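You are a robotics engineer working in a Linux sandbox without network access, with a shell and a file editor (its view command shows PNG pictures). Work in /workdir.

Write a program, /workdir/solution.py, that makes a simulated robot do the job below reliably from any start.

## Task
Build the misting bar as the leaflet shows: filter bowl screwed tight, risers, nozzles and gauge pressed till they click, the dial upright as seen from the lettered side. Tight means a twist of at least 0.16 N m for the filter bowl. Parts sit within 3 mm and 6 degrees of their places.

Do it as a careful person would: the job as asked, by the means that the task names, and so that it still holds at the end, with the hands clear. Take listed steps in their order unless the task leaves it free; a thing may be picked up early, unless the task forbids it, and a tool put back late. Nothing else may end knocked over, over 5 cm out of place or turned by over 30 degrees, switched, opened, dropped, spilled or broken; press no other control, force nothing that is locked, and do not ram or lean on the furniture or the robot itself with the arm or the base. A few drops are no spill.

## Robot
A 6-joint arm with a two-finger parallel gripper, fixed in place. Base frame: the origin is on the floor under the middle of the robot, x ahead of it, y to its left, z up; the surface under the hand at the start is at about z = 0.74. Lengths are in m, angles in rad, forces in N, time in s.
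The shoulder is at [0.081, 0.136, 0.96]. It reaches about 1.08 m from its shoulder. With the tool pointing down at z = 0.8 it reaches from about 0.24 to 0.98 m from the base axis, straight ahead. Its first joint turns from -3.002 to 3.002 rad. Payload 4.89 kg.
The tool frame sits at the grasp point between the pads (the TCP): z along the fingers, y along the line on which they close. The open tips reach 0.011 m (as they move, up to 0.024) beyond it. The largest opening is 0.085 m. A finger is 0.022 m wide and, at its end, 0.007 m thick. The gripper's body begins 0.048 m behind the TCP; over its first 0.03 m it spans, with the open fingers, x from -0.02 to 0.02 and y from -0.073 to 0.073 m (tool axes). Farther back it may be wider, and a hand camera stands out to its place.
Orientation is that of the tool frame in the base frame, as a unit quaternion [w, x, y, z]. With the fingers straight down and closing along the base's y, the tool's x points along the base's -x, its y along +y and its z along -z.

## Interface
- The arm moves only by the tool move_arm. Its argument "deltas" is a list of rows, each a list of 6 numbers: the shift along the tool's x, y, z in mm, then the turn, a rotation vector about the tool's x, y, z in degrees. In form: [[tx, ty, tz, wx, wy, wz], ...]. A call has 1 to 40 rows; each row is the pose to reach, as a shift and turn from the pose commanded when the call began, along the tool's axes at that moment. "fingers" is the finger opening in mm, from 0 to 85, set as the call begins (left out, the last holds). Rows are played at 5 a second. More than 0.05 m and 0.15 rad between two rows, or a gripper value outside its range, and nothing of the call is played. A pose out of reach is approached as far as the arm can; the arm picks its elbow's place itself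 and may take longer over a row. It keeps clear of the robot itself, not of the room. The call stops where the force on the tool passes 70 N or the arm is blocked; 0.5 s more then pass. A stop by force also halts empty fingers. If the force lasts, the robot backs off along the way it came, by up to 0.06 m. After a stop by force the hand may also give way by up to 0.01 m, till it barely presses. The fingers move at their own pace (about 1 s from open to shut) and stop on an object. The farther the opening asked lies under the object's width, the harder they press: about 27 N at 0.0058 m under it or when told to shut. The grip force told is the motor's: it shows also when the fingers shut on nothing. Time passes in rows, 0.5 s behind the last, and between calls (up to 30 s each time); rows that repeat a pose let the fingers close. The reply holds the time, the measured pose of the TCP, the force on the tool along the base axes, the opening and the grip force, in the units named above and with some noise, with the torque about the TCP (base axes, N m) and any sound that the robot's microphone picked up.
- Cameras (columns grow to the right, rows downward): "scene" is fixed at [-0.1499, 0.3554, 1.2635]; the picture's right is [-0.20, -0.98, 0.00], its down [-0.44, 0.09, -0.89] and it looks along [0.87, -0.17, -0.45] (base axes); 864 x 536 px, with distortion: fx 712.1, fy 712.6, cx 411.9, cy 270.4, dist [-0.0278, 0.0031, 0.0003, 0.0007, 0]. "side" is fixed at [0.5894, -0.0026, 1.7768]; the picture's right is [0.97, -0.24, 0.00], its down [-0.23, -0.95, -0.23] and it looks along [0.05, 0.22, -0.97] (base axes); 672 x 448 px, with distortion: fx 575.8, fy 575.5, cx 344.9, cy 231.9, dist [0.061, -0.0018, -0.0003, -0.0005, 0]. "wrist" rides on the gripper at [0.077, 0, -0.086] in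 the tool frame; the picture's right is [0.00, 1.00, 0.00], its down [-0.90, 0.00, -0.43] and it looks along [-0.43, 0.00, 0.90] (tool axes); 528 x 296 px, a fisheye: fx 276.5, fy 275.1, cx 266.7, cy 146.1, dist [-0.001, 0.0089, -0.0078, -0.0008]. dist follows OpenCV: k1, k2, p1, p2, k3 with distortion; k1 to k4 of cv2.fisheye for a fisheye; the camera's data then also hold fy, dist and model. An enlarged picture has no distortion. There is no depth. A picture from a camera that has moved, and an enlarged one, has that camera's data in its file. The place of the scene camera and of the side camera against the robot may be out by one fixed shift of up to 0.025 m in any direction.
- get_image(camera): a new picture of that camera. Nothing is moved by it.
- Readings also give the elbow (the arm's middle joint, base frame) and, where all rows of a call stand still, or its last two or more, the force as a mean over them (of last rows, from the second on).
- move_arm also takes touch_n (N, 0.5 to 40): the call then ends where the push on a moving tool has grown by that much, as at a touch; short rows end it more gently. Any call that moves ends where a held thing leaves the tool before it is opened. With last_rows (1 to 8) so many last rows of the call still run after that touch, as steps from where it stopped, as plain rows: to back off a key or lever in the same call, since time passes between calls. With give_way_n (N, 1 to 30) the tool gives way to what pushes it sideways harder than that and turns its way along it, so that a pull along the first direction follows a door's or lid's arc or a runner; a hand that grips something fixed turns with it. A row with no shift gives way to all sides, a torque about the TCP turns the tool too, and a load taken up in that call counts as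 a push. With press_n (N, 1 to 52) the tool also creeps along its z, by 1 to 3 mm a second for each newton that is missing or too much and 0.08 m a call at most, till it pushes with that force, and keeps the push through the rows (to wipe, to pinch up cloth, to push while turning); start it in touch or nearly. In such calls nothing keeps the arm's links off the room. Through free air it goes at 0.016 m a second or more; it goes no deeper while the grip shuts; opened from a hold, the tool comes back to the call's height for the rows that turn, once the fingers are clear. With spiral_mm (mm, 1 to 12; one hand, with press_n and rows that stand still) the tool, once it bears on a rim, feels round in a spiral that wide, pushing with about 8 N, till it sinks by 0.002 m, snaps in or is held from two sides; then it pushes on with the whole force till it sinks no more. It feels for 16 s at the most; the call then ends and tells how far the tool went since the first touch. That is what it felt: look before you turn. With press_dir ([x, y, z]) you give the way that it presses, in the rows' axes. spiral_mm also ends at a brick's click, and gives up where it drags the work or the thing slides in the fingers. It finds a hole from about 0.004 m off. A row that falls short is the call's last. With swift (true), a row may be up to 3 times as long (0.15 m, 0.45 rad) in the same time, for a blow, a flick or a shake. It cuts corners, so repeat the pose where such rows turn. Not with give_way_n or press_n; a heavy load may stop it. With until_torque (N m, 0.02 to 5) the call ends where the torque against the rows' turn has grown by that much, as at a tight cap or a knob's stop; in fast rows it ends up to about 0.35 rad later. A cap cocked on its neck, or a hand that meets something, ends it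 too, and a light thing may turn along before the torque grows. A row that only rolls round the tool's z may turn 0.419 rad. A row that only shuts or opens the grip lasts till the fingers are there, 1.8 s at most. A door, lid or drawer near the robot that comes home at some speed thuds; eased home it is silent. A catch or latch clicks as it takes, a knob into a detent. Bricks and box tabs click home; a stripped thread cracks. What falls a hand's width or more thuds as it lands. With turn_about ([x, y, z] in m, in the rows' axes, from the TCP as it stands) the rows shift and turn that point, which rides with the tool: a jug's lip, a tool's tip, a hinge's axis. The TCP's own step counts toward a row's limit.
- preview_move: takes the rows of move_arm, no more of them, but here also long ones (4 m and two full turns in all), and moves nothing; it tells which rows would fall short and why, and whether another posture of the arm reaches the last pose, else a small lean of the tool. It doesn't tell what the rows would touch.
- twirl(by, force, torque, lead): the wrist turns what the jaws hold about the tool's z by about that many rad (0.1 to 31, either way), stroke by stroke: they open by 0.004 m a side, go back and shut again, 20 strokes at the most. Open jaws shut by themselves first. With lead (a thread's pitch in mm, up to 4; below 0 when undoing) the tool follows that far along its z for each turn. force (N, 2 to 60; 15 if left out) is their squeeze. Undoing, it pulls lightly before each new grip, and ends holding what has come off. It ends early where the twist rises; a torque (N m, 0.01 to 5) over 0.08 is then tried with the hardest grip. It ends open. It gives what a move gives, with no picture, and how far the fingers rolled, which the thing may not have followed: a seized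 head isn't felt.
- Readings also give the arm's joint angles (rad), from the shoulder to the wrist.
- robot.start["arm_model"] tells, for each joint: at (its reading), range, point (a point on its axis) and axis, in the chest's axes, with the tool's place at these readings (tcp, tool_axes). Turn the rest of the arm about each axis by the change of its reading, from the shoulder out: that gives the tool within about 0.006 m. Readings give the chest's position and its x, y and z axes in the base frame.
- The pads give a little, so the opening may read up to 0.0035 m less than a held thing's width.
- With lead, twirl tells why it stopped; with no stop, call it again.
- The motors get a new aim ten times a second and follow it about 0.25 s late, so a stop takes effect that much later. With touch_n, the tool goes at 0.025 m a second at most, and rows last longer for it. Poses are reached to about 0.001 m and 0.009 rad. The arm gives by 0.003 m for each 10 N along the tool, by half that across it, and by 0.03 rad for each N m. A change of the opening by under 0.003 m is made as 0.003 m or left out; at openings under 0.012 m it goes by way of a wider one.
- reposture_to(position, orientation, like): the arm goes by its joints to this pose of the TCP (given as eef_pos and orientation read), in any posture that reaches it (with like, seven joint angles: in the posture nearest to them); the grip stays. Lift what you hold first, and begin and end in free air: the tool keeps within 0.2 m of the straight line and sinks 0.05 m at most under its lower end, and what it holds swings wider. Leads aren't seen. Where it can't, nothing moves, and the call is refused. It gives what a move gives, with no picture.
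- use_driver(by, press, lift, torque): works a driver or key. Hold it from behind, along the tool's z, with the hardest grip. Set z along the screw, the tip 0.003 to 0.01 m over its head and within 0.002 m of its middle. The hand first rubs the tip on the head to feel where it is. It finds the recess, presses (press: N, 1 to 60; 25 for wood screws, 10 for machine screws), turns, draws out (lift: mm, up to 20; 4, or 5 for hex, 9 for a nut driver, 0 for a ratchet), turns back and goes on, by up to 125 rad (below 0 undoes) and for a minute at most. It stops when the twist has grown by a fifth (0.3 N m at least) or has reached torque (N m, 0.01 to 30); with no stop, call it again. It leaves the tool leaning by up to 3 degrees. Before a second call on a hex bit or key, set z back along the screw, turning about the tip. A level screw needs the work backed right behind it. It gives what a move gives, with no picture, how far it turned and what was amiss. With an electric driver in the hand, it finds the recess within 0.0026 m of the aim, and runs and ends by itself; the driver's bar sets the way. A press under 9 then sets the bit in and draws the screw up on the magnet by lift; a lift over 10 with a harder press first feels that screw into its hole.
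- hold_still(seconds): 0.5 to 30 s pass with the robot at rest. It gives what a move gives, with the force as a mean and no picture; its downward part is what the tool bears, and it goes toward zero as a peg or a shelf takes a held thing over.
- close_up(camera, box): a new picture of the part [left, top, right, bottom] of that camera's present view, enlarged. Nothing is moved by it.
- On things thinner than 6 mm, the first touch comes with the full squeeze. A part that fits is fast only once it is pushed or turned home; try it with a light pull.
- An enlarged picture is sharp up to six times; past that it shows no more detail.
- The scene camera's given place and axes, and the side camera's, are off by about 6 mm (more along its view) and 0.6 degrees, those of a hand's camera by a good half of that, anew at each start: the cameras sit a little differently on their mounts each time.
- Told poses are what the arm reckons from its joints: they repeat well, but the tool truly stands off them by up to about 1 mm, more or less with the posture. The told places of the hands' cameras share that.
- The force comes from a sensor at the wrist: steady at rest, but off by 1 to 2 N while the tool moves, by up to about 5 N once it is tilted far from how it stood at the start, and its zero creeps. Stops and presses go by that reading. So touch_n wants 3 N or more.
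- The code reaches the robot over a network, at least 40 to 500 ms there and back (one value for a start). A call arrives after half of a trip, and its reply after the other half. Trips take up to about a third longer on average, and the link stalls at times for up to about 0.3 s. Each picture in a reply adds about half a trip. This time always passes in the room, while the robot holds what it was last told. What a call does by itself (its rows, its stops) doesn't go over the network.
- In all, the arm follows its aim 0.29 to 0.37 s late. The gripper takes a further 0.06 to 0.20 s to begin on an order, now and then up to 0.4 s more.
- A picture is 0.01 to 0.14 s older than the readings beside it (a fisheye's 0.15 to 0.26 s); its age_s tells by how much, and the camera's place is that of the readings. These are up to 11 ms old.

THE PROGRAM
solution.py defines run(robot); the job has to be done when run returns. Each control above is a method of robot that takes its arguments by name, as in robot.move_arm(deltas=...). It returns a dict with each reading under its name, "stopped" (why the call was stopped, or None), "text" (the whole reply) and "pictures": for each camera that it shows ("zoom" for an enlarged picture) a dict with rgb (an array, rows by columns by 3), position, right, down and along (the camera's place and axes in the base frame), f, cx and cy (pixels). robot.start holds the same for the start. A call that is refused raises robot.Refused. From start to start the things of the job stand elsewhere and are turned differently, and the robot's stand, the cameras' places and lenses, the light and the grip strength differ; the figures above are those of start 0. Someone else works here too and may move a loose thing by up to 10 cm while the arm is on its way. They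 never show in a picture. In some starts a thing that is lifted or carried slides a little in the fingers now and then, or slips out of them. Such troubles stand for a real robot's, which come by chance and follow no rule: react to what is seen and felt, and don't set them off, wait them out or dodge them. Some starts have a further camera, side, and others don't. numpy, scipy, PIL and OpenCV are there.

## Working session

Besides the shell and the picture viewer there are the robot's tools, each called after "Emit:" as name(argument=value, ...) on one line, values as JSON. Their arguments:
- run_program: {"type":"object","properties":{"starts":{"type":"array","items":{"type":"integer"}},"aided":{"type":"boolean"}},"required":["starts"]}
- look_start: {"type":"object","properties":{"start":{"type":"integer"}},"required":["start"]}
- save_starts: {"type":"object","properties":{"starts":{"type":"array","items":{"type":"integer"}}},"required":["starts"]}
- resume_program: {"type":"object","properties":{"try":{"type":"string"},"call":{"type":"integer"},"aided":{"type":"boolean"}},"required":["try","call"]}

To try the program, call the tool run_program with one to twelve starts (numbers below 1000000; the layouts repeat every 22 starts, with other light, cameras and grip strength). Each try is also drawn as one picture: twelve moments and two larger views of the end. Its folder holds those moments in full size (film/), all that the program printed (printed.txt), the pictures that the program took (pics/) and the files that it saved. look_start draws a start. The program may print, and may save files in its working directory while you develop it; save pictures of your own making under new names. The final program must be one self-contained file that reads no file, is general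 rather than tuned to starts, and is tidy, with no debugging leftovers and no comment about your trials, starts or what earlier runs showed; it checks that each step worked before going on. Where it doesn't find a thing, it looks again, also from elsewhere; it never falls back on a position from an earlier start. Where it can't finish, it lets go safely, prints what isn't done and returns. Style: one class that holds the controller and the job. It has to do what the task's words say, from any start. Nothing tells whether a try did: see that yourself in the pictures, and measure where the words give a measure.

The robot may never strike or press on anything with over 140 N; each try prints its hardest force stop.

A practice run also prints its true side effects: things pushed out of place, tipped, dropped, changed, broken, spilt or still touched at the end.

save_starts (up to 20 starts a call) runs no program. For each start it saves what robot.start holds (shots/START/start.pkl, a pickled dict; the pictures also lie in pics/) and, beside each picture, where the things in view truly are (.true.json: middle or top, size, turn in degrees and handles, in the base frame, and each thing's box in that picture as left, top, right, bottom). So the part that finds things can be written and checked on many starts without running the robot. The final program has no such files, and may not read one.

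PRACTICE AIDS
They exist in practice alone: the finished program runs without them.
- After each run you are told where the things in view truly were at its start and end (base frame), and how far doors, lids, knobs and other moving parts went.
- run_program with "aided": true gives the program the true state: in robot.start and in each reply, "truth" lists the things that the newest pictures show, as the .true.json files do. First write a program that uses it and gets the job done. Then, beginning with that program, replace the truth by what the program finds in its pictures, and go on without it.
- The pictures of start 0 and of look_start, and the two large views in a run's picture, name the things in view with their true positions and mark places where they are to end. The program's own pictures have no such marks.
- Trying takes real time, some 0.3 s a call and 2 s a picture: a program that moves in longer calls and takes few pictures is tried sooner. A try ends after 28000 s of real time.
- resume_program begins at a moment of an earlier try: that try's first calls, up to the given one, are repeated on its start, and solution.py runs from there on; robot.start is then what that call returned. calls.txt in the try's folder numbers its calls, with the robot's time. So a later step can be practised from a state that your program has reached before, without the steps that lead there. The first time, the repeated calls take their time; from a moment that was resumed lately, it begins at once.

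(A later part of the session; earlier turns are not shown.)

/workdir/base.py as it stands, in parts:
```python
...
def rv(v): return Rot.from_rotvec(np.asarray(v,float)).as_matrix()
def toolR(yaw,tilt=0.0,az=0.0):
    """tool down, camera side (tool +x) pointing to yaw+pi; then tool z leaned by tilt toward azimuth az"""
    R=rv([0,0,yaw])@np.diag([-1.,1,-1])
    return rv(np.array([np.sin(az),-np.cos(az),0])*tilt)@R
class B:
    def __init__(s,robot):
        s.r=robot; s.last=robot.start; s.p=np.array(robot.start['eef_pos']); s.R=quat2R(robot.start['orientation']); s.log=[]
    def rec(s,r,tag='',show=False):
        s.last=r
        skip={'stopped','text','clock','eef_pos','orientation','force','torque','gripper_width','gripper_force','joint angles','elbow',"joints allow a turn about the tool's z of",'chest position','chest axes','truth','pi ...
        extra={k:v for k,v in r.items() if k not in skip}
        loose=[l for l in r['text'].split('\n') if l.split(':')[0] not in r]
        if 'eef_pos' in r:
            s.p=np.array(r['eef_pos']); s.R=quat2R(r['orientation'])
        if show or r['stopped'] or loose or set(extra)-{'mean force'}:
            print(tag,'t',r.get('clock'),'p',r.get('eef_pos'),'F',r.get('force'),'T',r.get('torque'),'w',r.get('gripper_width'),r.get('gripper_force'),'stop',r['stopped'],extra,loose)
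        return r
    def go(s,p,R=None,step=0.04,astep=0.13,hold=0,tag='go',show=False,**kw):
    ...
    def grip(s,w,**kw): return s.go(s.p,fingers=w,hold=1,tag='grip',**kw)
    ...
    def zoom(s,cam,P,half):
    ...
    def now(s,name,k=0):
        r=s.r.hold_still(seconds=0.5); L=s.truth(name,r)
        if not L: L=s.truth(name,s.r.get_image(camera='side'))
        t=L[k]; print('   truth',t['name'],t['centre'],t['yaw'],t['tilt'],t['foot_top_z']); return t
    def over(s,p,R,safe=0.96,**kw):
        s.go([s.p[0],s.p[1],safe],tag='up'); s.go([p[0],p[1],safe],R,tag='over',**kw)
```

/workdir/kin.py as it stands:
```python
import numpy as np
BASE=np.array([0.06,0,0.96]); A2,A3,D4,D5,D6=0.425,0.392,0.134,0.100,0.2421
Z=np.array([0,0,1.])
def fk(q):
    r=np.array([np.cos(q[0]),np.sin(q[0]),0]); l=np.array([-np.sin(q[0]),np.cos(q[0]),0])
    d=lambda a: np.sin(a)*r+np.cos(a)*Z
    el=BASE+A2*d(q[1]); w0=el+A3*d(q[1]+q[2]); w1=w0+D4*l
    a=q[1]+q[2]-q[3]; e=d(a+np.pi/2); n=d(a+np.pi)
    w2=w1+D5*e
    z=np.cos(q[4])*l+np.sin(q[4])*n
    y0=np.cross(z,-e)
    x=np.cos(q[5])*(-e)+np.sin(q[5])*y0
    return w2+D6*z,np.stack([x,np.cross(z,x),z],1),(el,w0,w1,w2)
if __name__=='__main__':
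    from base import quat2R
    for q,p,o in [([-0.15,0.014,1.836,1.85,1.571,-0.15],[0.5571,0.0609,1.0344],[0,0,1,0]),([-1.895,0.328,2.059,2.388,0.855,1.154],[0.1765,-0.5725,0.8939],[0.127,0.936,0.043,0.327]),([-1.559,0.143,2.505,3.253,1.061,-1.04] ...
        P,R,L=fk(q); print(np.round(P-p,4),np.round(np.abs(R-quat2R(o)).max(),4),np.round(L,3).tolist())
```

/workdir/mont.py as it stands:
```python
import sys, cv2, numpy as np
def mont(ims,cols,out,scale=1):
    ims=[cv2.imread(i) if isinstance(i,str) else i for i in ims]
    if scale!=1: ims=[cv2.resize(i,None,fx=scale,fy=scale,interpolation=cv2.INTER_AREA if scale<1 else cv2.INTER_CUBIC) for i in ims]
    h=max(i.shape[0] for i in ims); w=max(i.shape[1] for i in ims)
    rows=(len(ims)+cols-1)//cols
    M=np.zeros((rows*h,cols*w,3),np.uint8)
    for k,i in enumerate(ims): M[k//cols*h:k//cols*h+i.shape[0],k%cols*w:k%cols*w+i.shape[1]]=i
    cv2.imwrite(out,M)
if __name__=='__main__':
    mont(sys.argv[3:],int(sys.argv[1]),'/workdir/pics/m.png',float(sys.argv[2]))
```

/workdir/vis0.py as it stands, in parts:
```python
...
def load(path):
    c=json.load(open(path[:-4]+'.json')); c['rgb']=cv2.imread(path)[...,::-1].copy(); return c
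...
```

```bash
cd /workdir; cat runs/008*/printed.txt
```

```text
[-1.412  0.456  1.628  2.084  1.567 -0.627]
[-2.81  0.46  1.63  2.08  1.57 -0.63] -> [-1.97  0.46  1.63  2.08  1.57 -0.63] would fall short: row 12, 13, 14, 15, 16, 17, 18, 19, 20, 21, 22, 23, 24, 25, 26, 27, 28, 29, 30 (row 12: the arm would meet the robot's body; short by 0.032 m and 0.052 rad; no clear posture reaches the last pose from here)
[ 1.09  0.46  1.63  2.08  1.57 -0.63] ->  every row is in reach
[-1.41 -1.04  1.63  2.08  1.57 -0.63] -> [-1.41 -0.44  1.63  2.08  1.57 -0.63] would fall short: row 18, 19, 20, 21, 22, 23, 24, 25, 26, 27, 28, 29, 30 (row 18: the arm would meet the robot's body; short by 0.022 m and 0.035 rad; another posture of the arm reaches the last pose)
[-1.41  1.46  1.63  2.08  1.57 -0.63] ->  every row is in reach
[-1.41  0.46  0.13  2.08  1.57 -0.63] ->  every row is in reach
[-1.41  0.46  2.83  2.08  1.57 -0.63] -> [-1.41  0.46  2.55  2.08  1.57 -0.63] would fall short: row 23, 24, 25, 26, 27, 28, 29, 30 (row 23: the arm would meet the robot's body; short by 0.017 m and 0.035 rad; no clear posture reaches the last pose from here)
[-1.41  0.46  1.63 -0.92  1.57 -0.63] ->  every row is in reach
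[-1.41  0.46  1.63  4.68  1.57 -0.63] ->  every row is in reach
[-1.41  0.46  1.63  2.08  0.07 -0.63] ->  every row is in reach
[-1.41  0.46  1.63  2.08  2.97 -0.63] ->  every row is in reach
[-1.41  0.46  1.63  2.08  1.57 -2.93] ->  every row is in reach
[-1.41  0.46  1.63  2.08  1.57  2.27] ->  every row is in reach
[-1.41  0.46  1.63  2.08  0.2  -2.5 ] ->  every row is in reach
[-1.41  0.46  1.63  2.08  2.9  -2.5 ] -> [-1.41  0.46  1.63  2.08  2.68 -2.19] would fall short: row 25, 26, 27, 28, 29, 30 (row 25: the arm would meet the robot's body; short by 0.003 m and 0.017 rad; no clear posture reaches the last pose from here; it does with the tool turned by [0.0, -0.209, 0.157] rad 
[-1.41  0.46  1.63  2.08  0.2  -1.5 ] ->  every row is in reach
[-1.41  0.46  1.63  2.08  2.9  -1.5 ] -> [-1.41  0.46  1.63  2.08  2.81 -1.44] would fall short: row 28, 29, 30 (row 28: the arm would meet the robot's body; short by 0.009 m and 0.052 rad; no clear posture reaches the last pose from here; it does with the tool turned by [0.017, 0.175, -0.192] rad about the 
[-1.41  0.46  1.63  2.08  0.2  -0.5 ] ->  every row is in reach
[-1.41  0.46  1.63  2.08  2.9  -0.5 ] ->  every row is in reach
[-1.41  0.46  1.63  2.08  0.2   0.5 ] ->  every row is in reach
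[-1.41  0.46  1.63  2.08  2.9   0.5 ] ->  every row is in reach
[-1.41  0.46  1.63  2.08  0.2   1.  ] ->  every row is in reach
[-1.41  0.46  1.63  2.08  2.9   1.  ] -> [-1.41  0.46  1.63  2.08  2.72  0.78] would fall short: row 26, 27, 28, 29, 30 (row 26: the arm would meet the robot's body; short by 0.012 m and 0.087 rad; no clear posture reaches the last pose from here; it does with the tool turned by [0.035, 0.14, -0.209] rad abo
[-1.41  0.46  1.63  2.08  0.2   1.5 ] ->  every row is in reach
[-1.41  0.46  1.63  2.08  2.9   1.5 ] -> [-1.41  0.46  1.63  2.08  2.68  1.15] would fall short: row 25, 26, 27, 28, 29, 30 (row 25: the arm would meet the robot's body; short by 0.003 m and 0.017 rad; no clear posture reaches the last pose from here; it does with the tool turned by [0.052, 0.035, -0.262] ra
[-1.41  0.46  1.63  2.08  0.2   2.2 ] ->  every row is in reach
[-1.41  0.46  1.63  2.08  2.9   2.2 ] ->  every row is in reach
[-2.05  0.17  2.01  2.1   0.8   1.3 ] -> [-2.03  0.18  2.    2.1   0.83  1.24] would fall short: row 29, 30 (row 29: the arm would meet the robot's body; short by 0.01 m and 0.122 rad; no clear posture reaches the last pose from here; it does with the tool turned by [-0.087, 0.209, -0.14] rad about the base 
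```

```bash
cd /workdir; python3 mont.py 3 0.8 shots/3/pics/000_side.png shots/13/pics/000_side.png shots/8/pics/000_side.png shots/1/pics/000_side.png shots/17/pics/000_side.png shots/25/pics/000_side.png
cat > solution.py <<'E'
import sys,re; sys.path.insert(0,'/workdir')
from base import *
from kin import fk
def run(robot):
    b=B(robot)
    q0=np.delete(robot.start['joint angles'],2); print(q0)
    f=open('probe.txt','w')
    def probe(qa,q1,n=32):
        Q=[q0+(qa-q0)*k/8 for k in range(1,9)]+[qa+(q1-qa)*k/n for k in range(1,n+1)]
        rows=[]
        for q in Q:
            P,R,_=fk(q)
            rows.append([float(x) for x in np.r_[b.R.T@(P-b.p)*1000,np.degrees(Rot.from_matrix(b.R.T@R).as_rotvec())]])
        try: t=robot.preview_move(deltas=rows)['text']
        except robot.Refused as e: t='REFUSED '+str(e)
        m=re.search(r'\(row (\d+): ([^;]*)',t)
        if m:
            q=Q[int(m.group(1))-1]; P,R,L=fk(q)
            print(m.group(1),np.round(q,2),m.group(2)[-12:],'tcp',np.round(P,2),np.round(L,2).tolist(),file=f)
        else: print(np.round(q1,2),t[:50],file=f)
    for q2,q3 in [(0.46,1.63),(0.9,0.5),(0.0,1.8),(0.0,0.5),(-0.3,2.0),(0.8,1.7),(1.2,1.0),(0.3,2.2)]:
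        for e in (-2.9,2.9):
            qa=np.array([q0[0],q2,q3,q2+q3,1.57,0]); qb=qa.copy(); qb[0]=e
            probe(qa,qb)
    f.close()
E
```

```text
(no output)
```

View /workdir/pics/m.png

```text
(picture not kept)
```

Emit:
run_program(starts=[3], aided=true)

```text
start 3: the program ran to its end; ended at 2 s after 16 calls; force stops 0; side effects: none; picture: runs/009_start3/film.png
truly, at the start (base frame, m): nozzle strainer middle [0.347, -0.737, 0.752], turned -16.0 degrees; nozzle strainer middle [0.223, -0.758, 0.752], turned 78.0 degrees; nozzle strainer middle [0.365, -0.42, 0.752], turned -66.0 degrees; nozzle strainer middle [0.26, -0.794, 0.752], turned 18.0 degrees; filter cartridge middle [0.266, -0.337, 0.763], turned -102.0 degrees; blue riser middle [0.419, -0.288, 0.799], turned -135.0 degrees; blue mist nozzle middle [0.645, -0.373, 0.751], turned -121.0 degrees; red riser middle [0.492, -0.215, 0.784], turned -135.0 degrees; red mist nozzle middle [0.345, -0.27, 0.751], turned 91.0 degrees; green riser middle [0.455, -0.252, 0.807], turned -135.0 degrees; green mist nozzle middle [0.514, -0.305, 0.751], turned 63.0 degrees; yellow riser middle [0.382, -0.325, 0.792], turned -135.0 degrees; yellow mist nozzle middle [0.478, -0.595, 0.751], turned -20.0 degrees; pressure gauge middle [0.63, -0.278, 0.761], turned -90.0 degrees; filter bowl middle [0.125, -0.591, 0.762], turned 137.0 degrees; pumice jug middle [0.599, -0.117, 0.803], turned 135.0 degrees
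truly, at the end (base frame, m): nozzle strainer middle [0.347, -0.737, 0.752], turned -16.0 degrees; nozzle strainer middle [0.223, -0.758, 0.752], turned 78.0 degrees; nozzle strainer middle [0.365, -0.42, 0.752], turned -66.0 degrees; nozzle strainer middle [0.26, -0.794, 0.752], turned 18.0 degrees; filter cartridge middle [0.266, -0.337, 0.763], turned -102.0 degrees; blue riser middle [0.419, -0.288, 0.799], turned -135.0 degrees; blue mist nozzle middle [0.645, -0.373, 0.751], turned -121.0 degrees; red riser middle [0.492, -0.215, 0.784], turned -135.0 degrees; red mist nozzle middle [0.345, -0.27, 0.751], turned 91.0 degrees; green riser middle [0.455, -0.252, 0.807], turned -135.0 degrees; green mist nozzle middle [0.514, -0.305, 0.751], turned 63.0 degrees; yellow riser middle [0.382, -0.325, 0.792], turned -135.0 degrees; yellow mist nozzle middle [0.478, -0.595, 0.751], turned -20.0 degrees; pressure gauge middle [0.63, -0.278, 0.761], turned -90.0 degrees; filter bowl middle [0.125, -0.591, 0.762], turned 137.0 degrees; pumice jug middle [0.599, -0.117, 0.803], turned 135.0 degrees
[-0.745  0.216  1.587  1.805  1.571 -0.745]
```

```bash
cd /workdir; cat runs/009*/probe.txt
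```

```text
26 [-1.96  0.46  1.63  2.09  1.57  0.  ] robot's body tcp [-0.05 -0.63  0.9 ] [[-0.01, -0.17, 1.34], [-0.14, -0.49, 1.15], [-0.02, -0.54, 1.15], [-0.05, -0.63, 1.15]]
34 [2.22 0.46 1.63 2.09 1.57 0.  ] robot's body tcp [-0.43  0.42  0.9 ] [[-0.05, 0.15, 1.34], [-0.26, 0.42, 1.15], [-0.37, 0.34, 1.15], [-0.43, 0.42, 1.15]]
36 [-2.63  0.9   0.5   1.4   1.57  0.  ] robot's body tcp [-0.59 -0.52  1.05] [[-0.23, -0.16, 1.22], [-0.57, -0.35, 1.29], [-0.5, -0.47, 1.29], [-0.59, -0.52, 1.29]]
34 [2.22 0.9  0.5  1.4  1.57 0.  ] robot's body tcp [-0.54  0.57  1.05] [[-0.14, 0.27, 1.22], [-0.37, 0.57, 1.29], [-0.48, 0.49, 1.29], [-0.54, 0.57, 1.29]]
27 [-2.02  0.    1.8   1.8   1.57  0.  ] robot's body tcp [-0.03 -0.49  1.05] [[0.06, 0.0, 1.38], [-0.11, -0.34, 1.3], [0.01, -0.4, 1.3], [-0.03, -0.49, 1.3]]
33 [2.1  0.   1.8  1.8  1.57 0.  ] robot's body tcp [-0.3   0.35  1.05] [[0.06, 0.0, 1.38], [-0.13, 0.33, 1.3], [-0.25, 0.26, 1.3], [-0.3, 0.35, 1.3]]
24 [-1.82  0.    0.5   0.5   1.57  0.  ] robot's body tcp [ 0.12 -0.31  1.49] [[0.06, 0.0, 1.38], [0.01, -0.18, 1.73], [0.14, -0.22, 1.73], [0.12, -0.31, 1.73]]
33 [2.1  0.   0.5  0.5  1.57 0.  ] robot's body tcp [-0.2   0.18  1.49] [[0.06, 0.0, 1.38], [-0.04, 0.16, 1.73], [-0.15, 0.09, 1.73], [-0.2, 0.18, 1.73]]
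25 [-1.89 -0.3   2.    1.7   1.57  0.  ] robot's body tcp [ 0.07 -0.39  1.07] [[0.1, 0.12, 1.37], [-0.02, -0.25, 1.32], [0.1, -0.29, 1.32], [0.07, -0.39, 1.32]]
22 [ 0.85 -0.3   2.    1.7   1.57  0.  ] robot's body tcp [0.2  0.36 1.07] [[-0.02, -0.09, 1.37], [0.23, 0.2, 1.32], [0.13, 0.29, 1.32], [0.2, 0.36, 1.32]]
29 [-2.16  0.8   1.7   2.5   1.57  0.  ] robot's body tcp [-0.18 -0.61  0.7 ] [[-0.11, -0.25, 1.26], [-0.24, -0.45, 0.94], [-0.13, -0.52, 0.94], [-0.18, -0.61, 0.94]]
34 [2.22 0.8  1.7  2.5  1.57 0.  ] robot's body tcp [-0.43  0.43  0.7 ] [[-0.12, 0.24, 1.26], [-0.26, 0.43, 0.94], [-0.37, 0.35, 0.94], [-0.43, 0.43, 0.94]]
36 [-2.63  1.2   1.    2.2   1.57  0.  ] robot's body tcp [-0.58 -0.51  0.64] [[-0.29, -0.19, 1.11], [-0.56, -0.35, 0.88], [-0.5, -0.47, 0.88], [-0.58, -0.51, 0.88]]
34 [2.22 1.2  1.   2.2  1.57 0.  ] robot's body tcp [-0.54  0.57  0.64] [[-0.18, 0.32, 1.11], [-0.37, 0.57, 0.88], [-0.48, 0.49, 0.88], [-0.54, 0.57, 0.88]]
26 [-1.96  0.3   2.2   2.5   1.57  0.  ] robot's body tcp [ 0.01 -0.48  0.81] [[0.01, -0.12, 1.37], [-0.08, -0.33, 1.05], [0.05, -0.38, 1.05], [0.01, -0.48, 1.05]]
34 [2.22 0.3  2.2  2.5  1.57 0.  ] robot's body tcp [-0.32  0.29  0.81] [[-0.02, 0.1, 1.37], [-0.16, 0.29, 1.05], [-0.26, 0.21, 1.05], [-0.32, 0.29, 1.05]]
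```

```bash
cd /workdir; python3 mont.py 2 1 shots/25/pics/000_side.png shots/8/pics/000_side.png shots/21/pics/000_side.png shots/2/pics/000_side.png
```

```text
(no output)
```

View /workdir/pics/m.png

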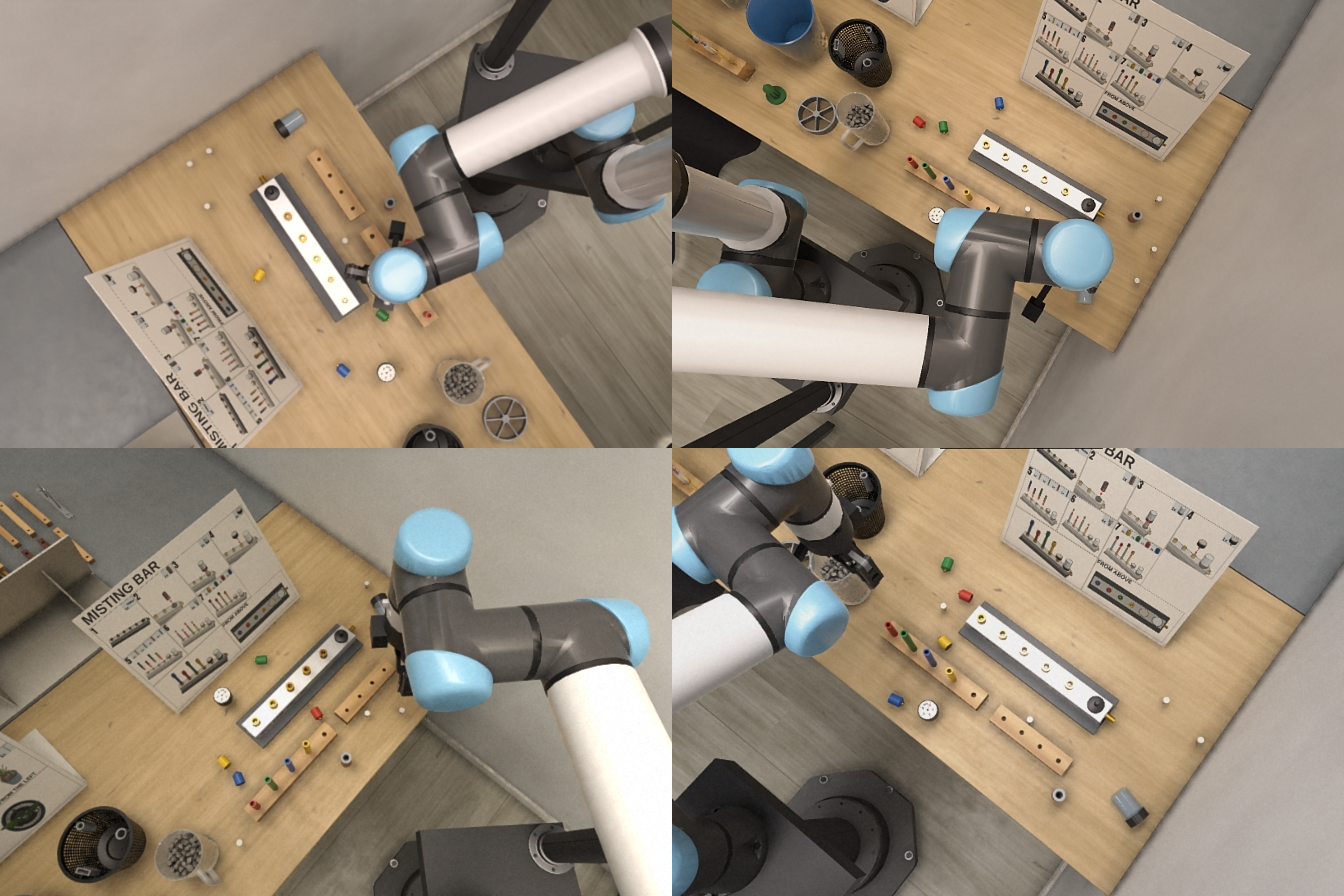

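```bash
cd /workdir
python3 - <<'E'
s=open('kin.py').read()
i=s.index("if __name__")
s=s[:i]+'''def ik(p,R):
    z=R[:,2]; w2=p-D6*z-BASE
    q1=np.arctan2(w2[1],w2[0])-np.arcsin(D4/np.hypot(w2[0],w2[1]))
    r=np.array([np.cos(q1),np.sin(q1),0]); l=np.array([-np.sin(q1),np.cos(q1),0])
    q5=np.arccos(z@l); a=np.arctan2(-z@r,-z[2]); e=np.cos(a)*r-np.sin(a)*Z
    w=w2-D5*e; x,h=w@r,w[2]
    q3=np.arccos((x*x+h*h-A2**2-A3**2)/(2*A2*A3)); q2=np.arctan2(x,h)-np.arctan2(A3*np.sin(q3),A2+A3*np.cos(q3))
    return np.array([q1,q2,q3,q2+q3-a,q5,np.arctan2(R[:,0]@np.cross(z,-e),-R[:,0]@e)])
'''
open('kin.py','w').write(s)
s=open('base.py').read()
i=s.index("    def over(")
s=s[:i]+'''    def over(s,p,R,safe=0.96,**kw):
        from kin import fk,ik
        s.go([s.p[0],s.p[1],safe],tag='up')
        q0=ik(s.p,s.R); q1=ik(np.array([p[0],p[1],safe]),R); print('q',np.round(q1,2))
        n=int(np.abs(q1-q0).sum()/0.14+np.abs(q1-q0)[:3].sum()/0.08)+1
        path=[fk(q0+(q1-q0)*k/n)[:2] for k in range(1,n+1)]
        for i in range(0,n,40):
            rows=[[float(x) for x in np.r_[s.R.T@(P-s.p)*1000,np.degrees(Rot.from_matrix(s.R.T@Q).as_rotvec())]] for P,Q in path[i:i+40]]
            s.rec(s.r.move_arm(deltas=rows,**kw),'over')
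        s.go([p[0],p[1],safe],R)
    def rel(s,d,**kw): return s.go(s.p+np.array(d),**kw)
'''
open('base.py','w').write(s)
E
cat > solution.py <<'E'
import sys; sys.path.insert(0,'/workdir')
from base import *
def run(robot):
    b=B(robot)
    o=np.array([0.388,-0.5035,0.74]); a=np.radians(-135); Rb=rv([0,0,a])
    W=lambda x,y,z: o+Rb@np.array([x,y,z])
    Z=np.array([0,0,1.])
    S=W(0.1347,0,0)
    t=b.now('bowl'); az=np.radians(t['yaw']+180)
    g=np.array(t['centre'])+0.01*Z
    b.over(g,toolR(az),fingers=65); b.go(g+0.05*Z); b.go(g,step=0.02,hold=1); b.grip(30,show=True)
    az=np.radians(-95)
    st=W(0.12,-0.21,0.032)
    b.over(st,toolR(az)); b.go(st+0.01*Z,hold=1); b.go(st-0.01*Z,step=0.002,touch_n=3,show=True); b.grip(65); b.rel(0.1*Z); b.now('bowl'); robot.hold_still(seconds=3)
    t=b.now('bowl'); az=np.radians(t['yaw']+180); ax=-np.array([np.cos(az),np.sin(az),0])
    Rg=toolR(az+np.pi,np.radians(45),az)
    g=np.array(t['centre'])+ax*0.018+0.005*Z
    b.over(g-Rg[:,2]*0.08,Rg,fingers=65); b.go(g-Rg[:,2]*0.08,Rg); b.now('bowl'); b.go(g,Rg,step=0.02,hold=1); b.zoom('wrist',t['centre'],0.045); b.grip(30,show=True)
    b.go(g+0.1*Z); b.zoom('wrist',np.array(t['centre'])+0.1*Z,0.045); b.now('bowl')
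    az2=np.arctan2(S[1],S[0]-0.06)
    Rp=toolR(az2,np.radians(45),az2)
    off=Rg.T@(np.array(t['centre'])-ax*0.033-g)
    p=S+0.1*Z-Rp@off
    b.over(p,Rp); b.go(p,Rp,hold=2); b.go(p,Rp,hold=2); b.now('bowl'); b.zoom('wrist',S+0.11*Z,0.05); b.zoom('scene',S+0.1*Z,0.05)
    b.go(p-0.045*Z,step=0.005,touch_n=5,show=True)
    b.go(p-0.075*Z,step=0.002,touch_n=5,show=True); b.now('bowl'); b.zoom('wrist',S+0.06*Z,0.05); b.zoom('scene',S+0.06*Z,0.05)
E
```

```text
(no output)
```

Emit:
resume_program(try="006_start3", call=26, aided=true)

```text
start 3: the program crashed; ended at 74 s after 23 calls; force stops 0; side effects: none; picture: runs/010_start3/film.png
truly, at the start (base frame, m): nozzle strainer middle [0.347, -0.737, 0.752], turned -16.0 degrees; nozzle strainer middle [0.223, -0.758, 0.752], turned 78.0 degrees; nozzle strainer middle [0.365, -0.42, 0.752], turned -66.0 degrees; nozzle strainer middle [0.26, -0.794, 0.752], turned 18.0 degrees; filter cartridge middle [0.266, -0.337, 0.763], turned -102.0 degrees; blue riser middle [0.419, -0.288, 0.799], turned -135.0 degrees; blue mist nozzle middle [0.645, -0.373, 0.751], turned -121.0 degrees; red riser middle [0.492, -0.215, 0.784], turned -135.0 degrees; red mist nozzle middle [0.345, -0.27, 0.751], turned 91.0 degrees; green riser middle [0.455, -0.252, 0.807], turned -135.0 degrees; green mist nozzle middle [0.514, -0.305, 0.751], turned 63.0 degrees; yellow riser middle [0.382, -0.325, 0.792], turned -135.0 degrees; yellow mist nozzle middle [0.478, -0.595, 0.751], turned -20.0 degrees; pressure gauge middle [0.63, -0.278, 0.761], turned -90.0 degrees; filter bowl middle [0.125, -0.591, 0.762], turned 137.0 degrees; pumice jug middle [0.599, -0.117, 0.803], turned 135.0 degrees
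truly, at the end (base frame, m): nozzle strainer middle [0.347, -0.737, 0.752], turned -16.0 degrees; nozzle strainer middle [0.223, -0.758, 0.752], turned 78.0 degrees; nozzle strainer middle [0.365, -0.42, 0.752], turned -66.0 degrees; nozzle strainer middle [0.26, -0.794, 0.752], turned 18.0 degrees; filter cartridge middle [0.293, -0.599, 0.809], turned -103.0 degrees; blue riser middle [0.419, -0.288, 0.799], turned -135.0 degrees; blue mist nozzle middle [0.645, -0.373, 0.751], turned -121.0 degrees; red riser middle [0.492, -0.215, 0.784], turned -135.0 degrees; red mist nozzle middle [0.345, -0.27, 0.751], turned 91.0 degrees; green riser middle [0.455, -0.252, 0.807], turned -135.0 degrees; green mist nozzle middle [0.514, -0.305, 0.751], turned 63.0 degrees; yellow riser middle [0.382, -0.325, 0.792], turned -135.0 degrees; yellow mist nozzle middle [0.478, -0.595, 0.751], turned -20.0 degrees; pressure gauge middle [0.63, -0.278, 0.761], turned -90.0 degrees; filter bowl middle [0.152, -0.439, 0.762], turned 157.0 degrees; misting manifold middle [0.388, -0.503, 0.77], turned -135.0 degrees
.5908, 0.7714] F [0.1, 0.3, 1.1] T [-0.06, 0.0, 0.03] w 0.0407 26.8 stop None {'mean force': [0.19, 0.16, 0.87]} []
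q [-1.66 -0.04  2.1   2.06  1.57 -0.  ]
go t 57.2 p [0.1547, -0.4399, 0.7718] F [-0.1, 0.0, 0.8] T [0.02, 0.0, 0.03] w 0.0407 27.1 stop stopped in row 8: the force on the tool changed by as much as was asked; the commanded pose now lies on the row's line, as far along as the tool got {'stopped in row 8': "the force on the tool changed by as much as was asked; the commanded pose now lies on the row's line, as far along as the tool got"} []
   truth filter bowl [0.152, -0.439, 0.762] 157.0 92 [0.735, 0.788]
   truth filter bowl [0.152, -0.439, 0.762] 157.0 92 [0.735, 0.788]
q [-2.32 -0.19  2.34  1.82  0.84  1.1 ]
over t 70.5 p [0.1275, -0.4164, 0.9451] F [0.3, -0.3, 0.3] T [0.03, 0.03, 0.03] w 0.0655 0.0 stop None {'out of reach, approached as far as the arm can': "row 14 (row 14: the arm would meet the robot's body; short by 0.003 m and 0.07 rad)"} []
go t 71.5 p [0.1275, -0.4164, 0.9452] F [0.5, -0.1, 0.2] T [0.02, 0.06, 0.02] w 0.0655 0.0 stop None {'out of reach, approached as far as the arm can': "row 1 (row 1: the arm would meet the robot's body; short by 0.005 m and 0.122 rad)"} []
go t 72.3 p [0.1275, -0.4164, 0.9452] F [0.3, -0.3, 0.3] T [0.04, 0.03, 0.03] w 0.0655 0.1 stop None {'out of reach, approached as far as the arm can': "row 1 (row 1: the arm would meet the robot's body; short by 0.013 m and 0.122 rad)"} []
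   truth filter bowl [0.152, -0.439, 0.762] 157.0 92 [0.735, 0.788]
go t 74.3 p [0.1275, -0.4164, 0.9452] F [0.4, -0.3, 0.2] T [0.04, 0.04, 0.03] w 0.0655 0.1 stop None {'out of reach, approached as far as the arm can': "row 1 (row 1: the arm would meet the robot's body; short by 0.018 m and 0.122 rad)"} []
Traceback (most recent call last):
  File "solution.py", line 18, in run
    b.over(g-Rg[:,2]*0.08,Rg,fingers=65); b.go(g-Rg[:,2]*0.08,Rg); b.now('bowl'); b.go(g,Rg,step=0.02,hold=1); b.zoom('wrist',t['centre'],0.045); b.grip(30,show=True)
                                                                                                               ~~~~~~^^^^^^^^^^^^^^^^^^^^^^^^^^^
  File "/workdir/base.py", line 37, in zoom
    c=s.r.start['pictures'][cam]
      ~~~~~~~~~~~~~~~~~~~~~^^^^^
KeyError: 'wrist'
```

```bash
cd /workdir/runs/010*; cat printed.txt | head -12; tail -3 calls.txt; cd pics;  python3 /workdir/mont.py 3 0.6 $(ls *_zoom.png | tail -6)
```

```text
   truth filter bowl [0.125, -0.591, 0.762] 137.0 92 [0.738, 0.786]
q [-1.69  0.29  1.71  2.    1.57 -0.94]
grip t 45.3 p [0.1251, -0.5908, 0.7714] F [0.1, 0.3, 1.1] T [-0.06, 0.0, 0.03] w 0.0407 26.8 stop None {'mean force': [0.19, 0.16, 0.87]} []
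q [-1.66 -0.04  2.1   2.06  1.57 -0.  ]
go t 57.2 p [0.1547, -0.4399, 0.7718] F [-0.1, 0.0, 0.8] T [0.02, 0.0, 0.03] w 0.0407 27.1 stop stopped in row 8: the force on the tool changed by as much as was asked; the commanded pose now lies on the row's line, as far along as the tool got {'stopped in row 8': "the force on the tool changed by as much as was asked; the commanded pose now lies on the row's line, as far along as the tool got"} []
   truth filter bowl [0.152, -0.439, 0.762] 157.0 92 [0.735, 0.788]
   truth filter bowl [0.152, -0.439, 0.762] 157.0 92 [0.735, 0.788]
q [-2.32 -0.19  2.34  1.82  0.84  1.1 ]
over t 70.5 p [0.1275, -0.4164, 0.9451] F [0.3, -0.3, 0.3] T [0.03, 0.03, 0.03] w 0.0655 0.0 stop None {'out of reach, approached as far as the arm can': "row 14 (row 14: the arm would meet the robot's body; short by 0.003 m and 0.07 rad)"} []
go t 71.5 p [0.1275, -0.4164, 0.9452] F [0.5, -0.1, 0.2] T [0.02, 0.06, 0.02] w 0.0655 0.0 stop None {'out of reach, approached as far as the arm can': "row 1 (row 1: the arm would meet the robot's body; short by 0.005 m and 0.122 rad)"} []
go t 72.3 p [0.1275, -0.4164, 0.9452] F [0.3, -0.3, 0.3] T [0.04, 0.03, 0.03] w 0.0655 0.1 stop None {'out of reach, approached as far as the arm can': "row 1 (row 1: the arm would meet the robot's body; short by 0.013 m and 0.122 rad)"} []
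   truth filter bowl [0.152, -0.439, 0.762] 157.0 92 [0.735, 0.788]
47 72.3 s move_arm
48 73.4 s hold_still
49 74.3 s move_armbash: cd: pics: No such file or directory
ls: cannot access '*_zoom.png': No such file or directory
Traceback (most recent call last):
  File "/workdir/mont.py", line 11, in <module>
    mont(sys.argv[3:],int(sys.argv[1]),'/workdir/pics/m.png',float(sys.argv[2]))
    ~~~~^^^^^^^^^^^^^^^^^^^^^^^^^^^^^^^^^^^^^^^^^^^^^^^^^^^^^^^^^^^^^^^^^^^^^^^^
  File "/workdir/mont.py", line 5, in mont
    h=max(i.shape[0] for i in ims); w=max(i.shape[1] for i in ims)
ValueError: max() iterable argument is empty
```

View /workdir/pics/m.png

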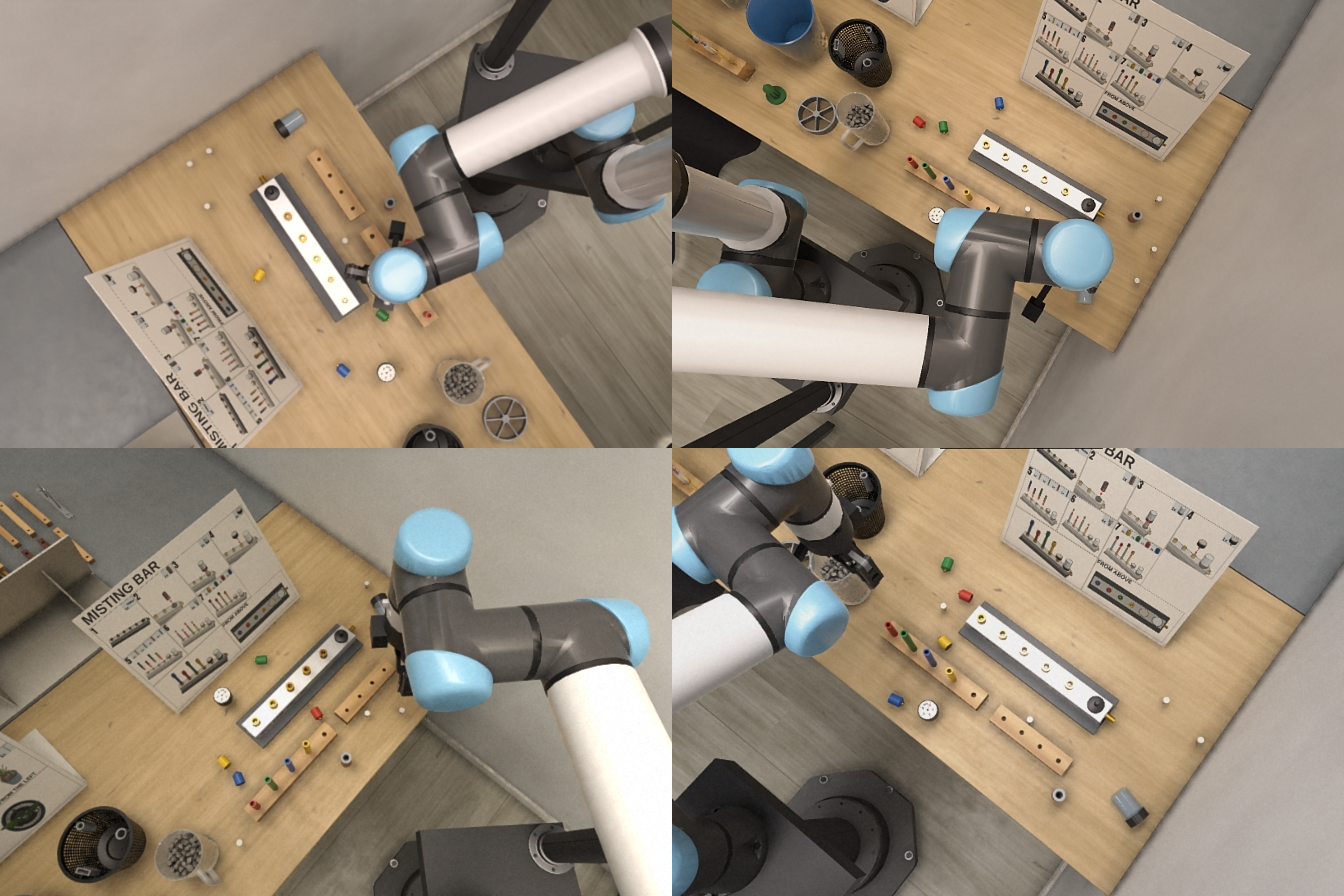

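```bash
cd /workdir; python3 - <<'E'
s=open('base.py').read()
s=s.replace("c=s.r.start['pictures'][cam]","c=s.r.start['pictures'].get(cam) or pickle.load(open(f'/workdir/shots/{START}/start.pkl','rb'))['pictures'][cam]").replace("class B:","START=3\nclass B:")
s=s.replace("'stop',r['stopped'],extra,loose)","'stop',(r['stopped'] or '')[:90],{k:(v[:150] if isinstance(v,str) else v) for k,v in extra.items() if 'stopped' not in k},loose)")
open('base.py','w').write(s)
s=open('solution.py').read()
s=s.replace("az=np.radians(-95)","az=np.radians(-115)").replace("st=W(0.12,-0.21,0.032)","st=W(0.27,-0.1,0.032)")
s=s.replace("t=b.now('bowl'); az=np.radians(t['yaw']+180); ax=","t=b.now('bowl'); ax=")
open('solution.py','w').write(s)
E
cat > show.sh <<'E'
#!/bin/bash
# show.sh [n zooms] [cols] [scale]
d=$(ls -d /workdir/runs/* | tail -1); cd $d; cut -c1-400 printed.txt | tail -${4:-40}; tail -1 calls.txt
[ -n "$1" ] && cd pics && python3 /workdir/mont.py ${2:-3} ${3:-0.6} $(ls *_zoom.png | tail -$1)
E
chmod +x show.sh
```

```text
(no output)
```

Emit:
resume_program(try="006_start3", call=26, aided=true)

```text
start 3: the program ran to its end; ended at 105 s after 42 calls; force stops 0; side effects: mb bowl is still touched; picture: runs/011_start3/film.png
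truly, at the start (base frame, m): nozzle strainer middle [0.347, -0.737, 0.752], turned -16.0 degrees; nozzle strainer middle [0.223, -0.758, 0.752], turned 78.0 degrees; nozzle strainer middle [0.365, -0.42, 0.752], turned -66.0 degrees; nozzle strainer middle [0.26, -0.794, 0.752], turned 18.0 degrees; filter cartridge middle [0.266, -0.337, 0.763], turned -102.0 degrees; blue riser middle [0.419, -0.288, 0.799], turned -135.0 degrees; blue mist nozzle middle [0.645, -0.373, 0.751], turned -121.0 degrees; red riser middle [0.492, -0.215, 0.784], turned -135.0 degrees; red mist nozzle middle [0.345, -0.27, 0.751], turned 91.0 degrees; green riser middle [0.455, -0.252, 0.807], turned -135.0 degrees; green mist nozzle middle [0.514, -0.305, 0.751], turned 63.0 degrees; yellow riser middle [0.382, -0.325, 0.792], turned -135.0 degrees; yellow mist nozzle middle [0.478, -0.595, 0.751], turned -20.0 degrees; pressure gauge middle [0.63, -0.278, 0.761], turned -90.0 degrees; filter bowl middle [0.125, -0.591, 0.762], turned 137.0 degrees; pumice jug middle [0.599, -0.117, 0.803], turned 135.0 degrees
truly, at the end (base frame, m): nozzle strainer middle [0.347, -0.737, 0.752], turned -16.0 degrees; nozzle strainer middle [0.223, -0.758, 0.752], turned 78.0 degrees; nozzle strainer middle [0.365, -0.42, 0.752], turned -66.0 degrees; nozzle strainer middle [0.26, -0.794, 0.752], turned 18.0 degrees; filter cartridge middle [0.293, -0.599, 0.809], turned -103.0 degrees; blue riser middle [0.419, -0.288, 0.799], turned -135.0 degrees; blue mist nozzle middle [0.645, -0.373, 0.751], turned -121.0 degrees; red riser middle [0.492, -0.215, 0.784], turned -135.0 degrees; red mist nozzle middle [0.345, -0.27, 0.751], turned 91.0 degrees; green riser middle [0.455, -0.252, 0.807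], turned -135.0 degrees; green mist nozzle middle [0.514, -0.305, 0.751], turned 63.0 degrees; yellow riser middle [0.382, -0.325, 0.792], turned -135.0 degrees; yellow mist nozzle middle [0.478, -0.595, 0.751], turned -20.0 degrees; pressure gauge middle [0.63, -0.278, 0.761], turned -90.0 degrees; filter bowl middle [0.293, -0.598, 0.815], turned 102.0 degrees; misting manifold middle [0.388, -0.503, 0.77], turned -135.0 degrees
   truth filter bowl [0.125, -0.591, 0.762] 137.0 92 [0.738, 0.786]
q [-1.69  0.29  1.71  2.    1.57 -0.94]
grip t 45.3 p [0.1244, -0.5903, 0.7727] F [0.1, 0.4, 1.2] T [-0.06, 0.0, 0.03] w 0.0407 27.0 stop  {'mean force': [0.19, 0.31, 0.86]} []
q [-1.68  0.37  1.61  1.98  1.57  0.33]
go t 55.2 p [0.1266, -0.6238, 0.7731] F [0.2, -0.1, 0.7] T [0.0, 0.05, 0.05] w 0.0407 27.3 stop stopped in row 7: the force on the tool changed by as much as was asked; the commanded pos {} []
   truth filter bowl [0.125, -0.623, 0.762] 137.0 92 [0.735, 0.788]
   truth filter bowl [0.125, -0.623, 0.762] 137.0 92 [0.735, 0.788]
q [-1.49  0.23  2.25  3.19  1.93 -2.76]
   truth filter bowl [0.125, -0.623, 0.762] 137.0 92 [0.735, 0.788]
grip t 84.1 p [0.1329, -0.606, 0.7671] F [0.5, 0.2, 1.7] T [0.13, 0.05, -0.02] w 0.0403 28.2 stop  {'mean force': [0.53, 0.21, 1.51]} []
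   truth filter bowl [0.125, -0.624, 0.861] 139.0 92 [0.834, 0.888]
q [-1.49  0.3   2.15  3.22  1.37 -0.21]
   truth filter bowl [0.294, -0.599, 0.872] 103.0 2 [0.838, 0.906]
go t 101.5 p [0.2907, -0.5951, 0.8461] F [0.6, -0.4, 0.9] T [0.11, 0.1, -0.02] w 0.0403 27.8 stop  {} []
go t 103.8 p [0.2905, -0.593, 0.8345] F [-0.3, 3.3, 2.7] T [0.17, -0.01, -0.04] w 0.0403 27.4 stop stopped in row 8: the force on the tool changed by as much as was asked; the commanded pos {} []
   truth filter bowl [0.293, -0.598, 0.815] 102.0 0 [0.782, 0.848]
```

```bash
cd /workdir; ./show.sh 6 3 0.6 1
```

```text
   truth filter bowl [0.293, -0.598, 0.815] 102.0 0 [0.782, 0.848]
68 105.1 s close_up
```

View /workdir/pics/m.png

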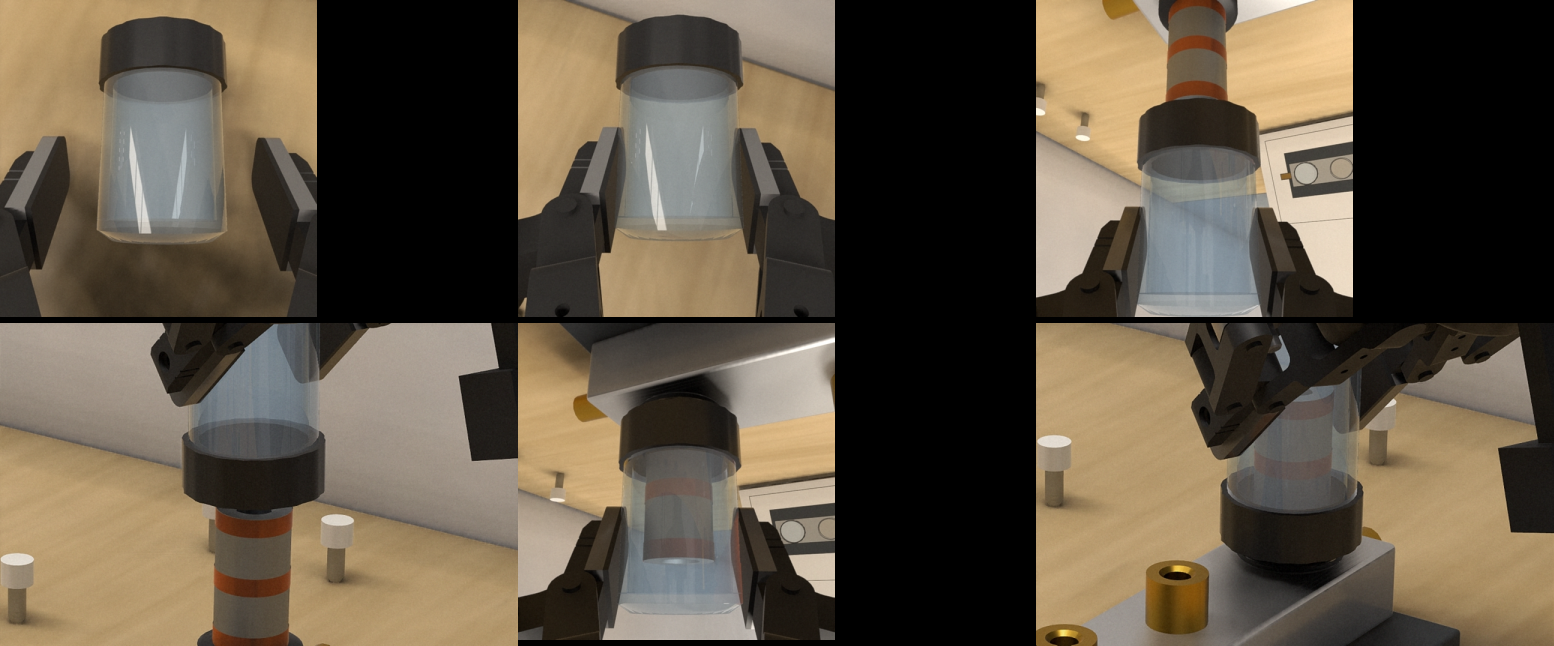

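```bash
cd /workdir; cat > solution.py <<'E'
import sys; sys.path.insert(0,'/workdir')
from base import *
def run(robot):
    robot.start=robot.hold_still(seconds=0.5)
    b=B(robot)
    o=np.array([0.388,-0.5035,0.74]); a=np.radians(-135); Rb=rv([0,0,a])
    W=lambda x,y,z: o+Rb@np.array([x,y,z])
    Z=np.array([0,0,1.])
    S=W(0.1347,0,0); az=np.arctan2(S[1],S[0]-0.06)
    b.grip(58); b.now('bowl')
    g=S+0.098*Z
    R=lambda t: toolR(az+t,np.radians(25),az+t)
    b.go(g,R(0)); 
    for k in range(12):
        b.go(g,R(0.8)); b.go(g,R(0.8),hold=1); r0=b.grip(30)
        print('before',r0['torque'],r0['force'])
        rows=[[0,0,0]+[float(x) for x in np.degrees(b.R.T@Z*-0.1*j)] for j in range(1,17)]
        r=b.rec(robot.move_arm(deltas=rows,until_torque=0.25,press_n=3,press_dir=[float(x) for x in b.R.T@-Z]),'turn',True)
        b.now('bowl'); b.grip(58)
        if r['stopped']: break
    b.zoom('scene',S+0.06*Z,0.05)
E
```

```text
(no output)
```

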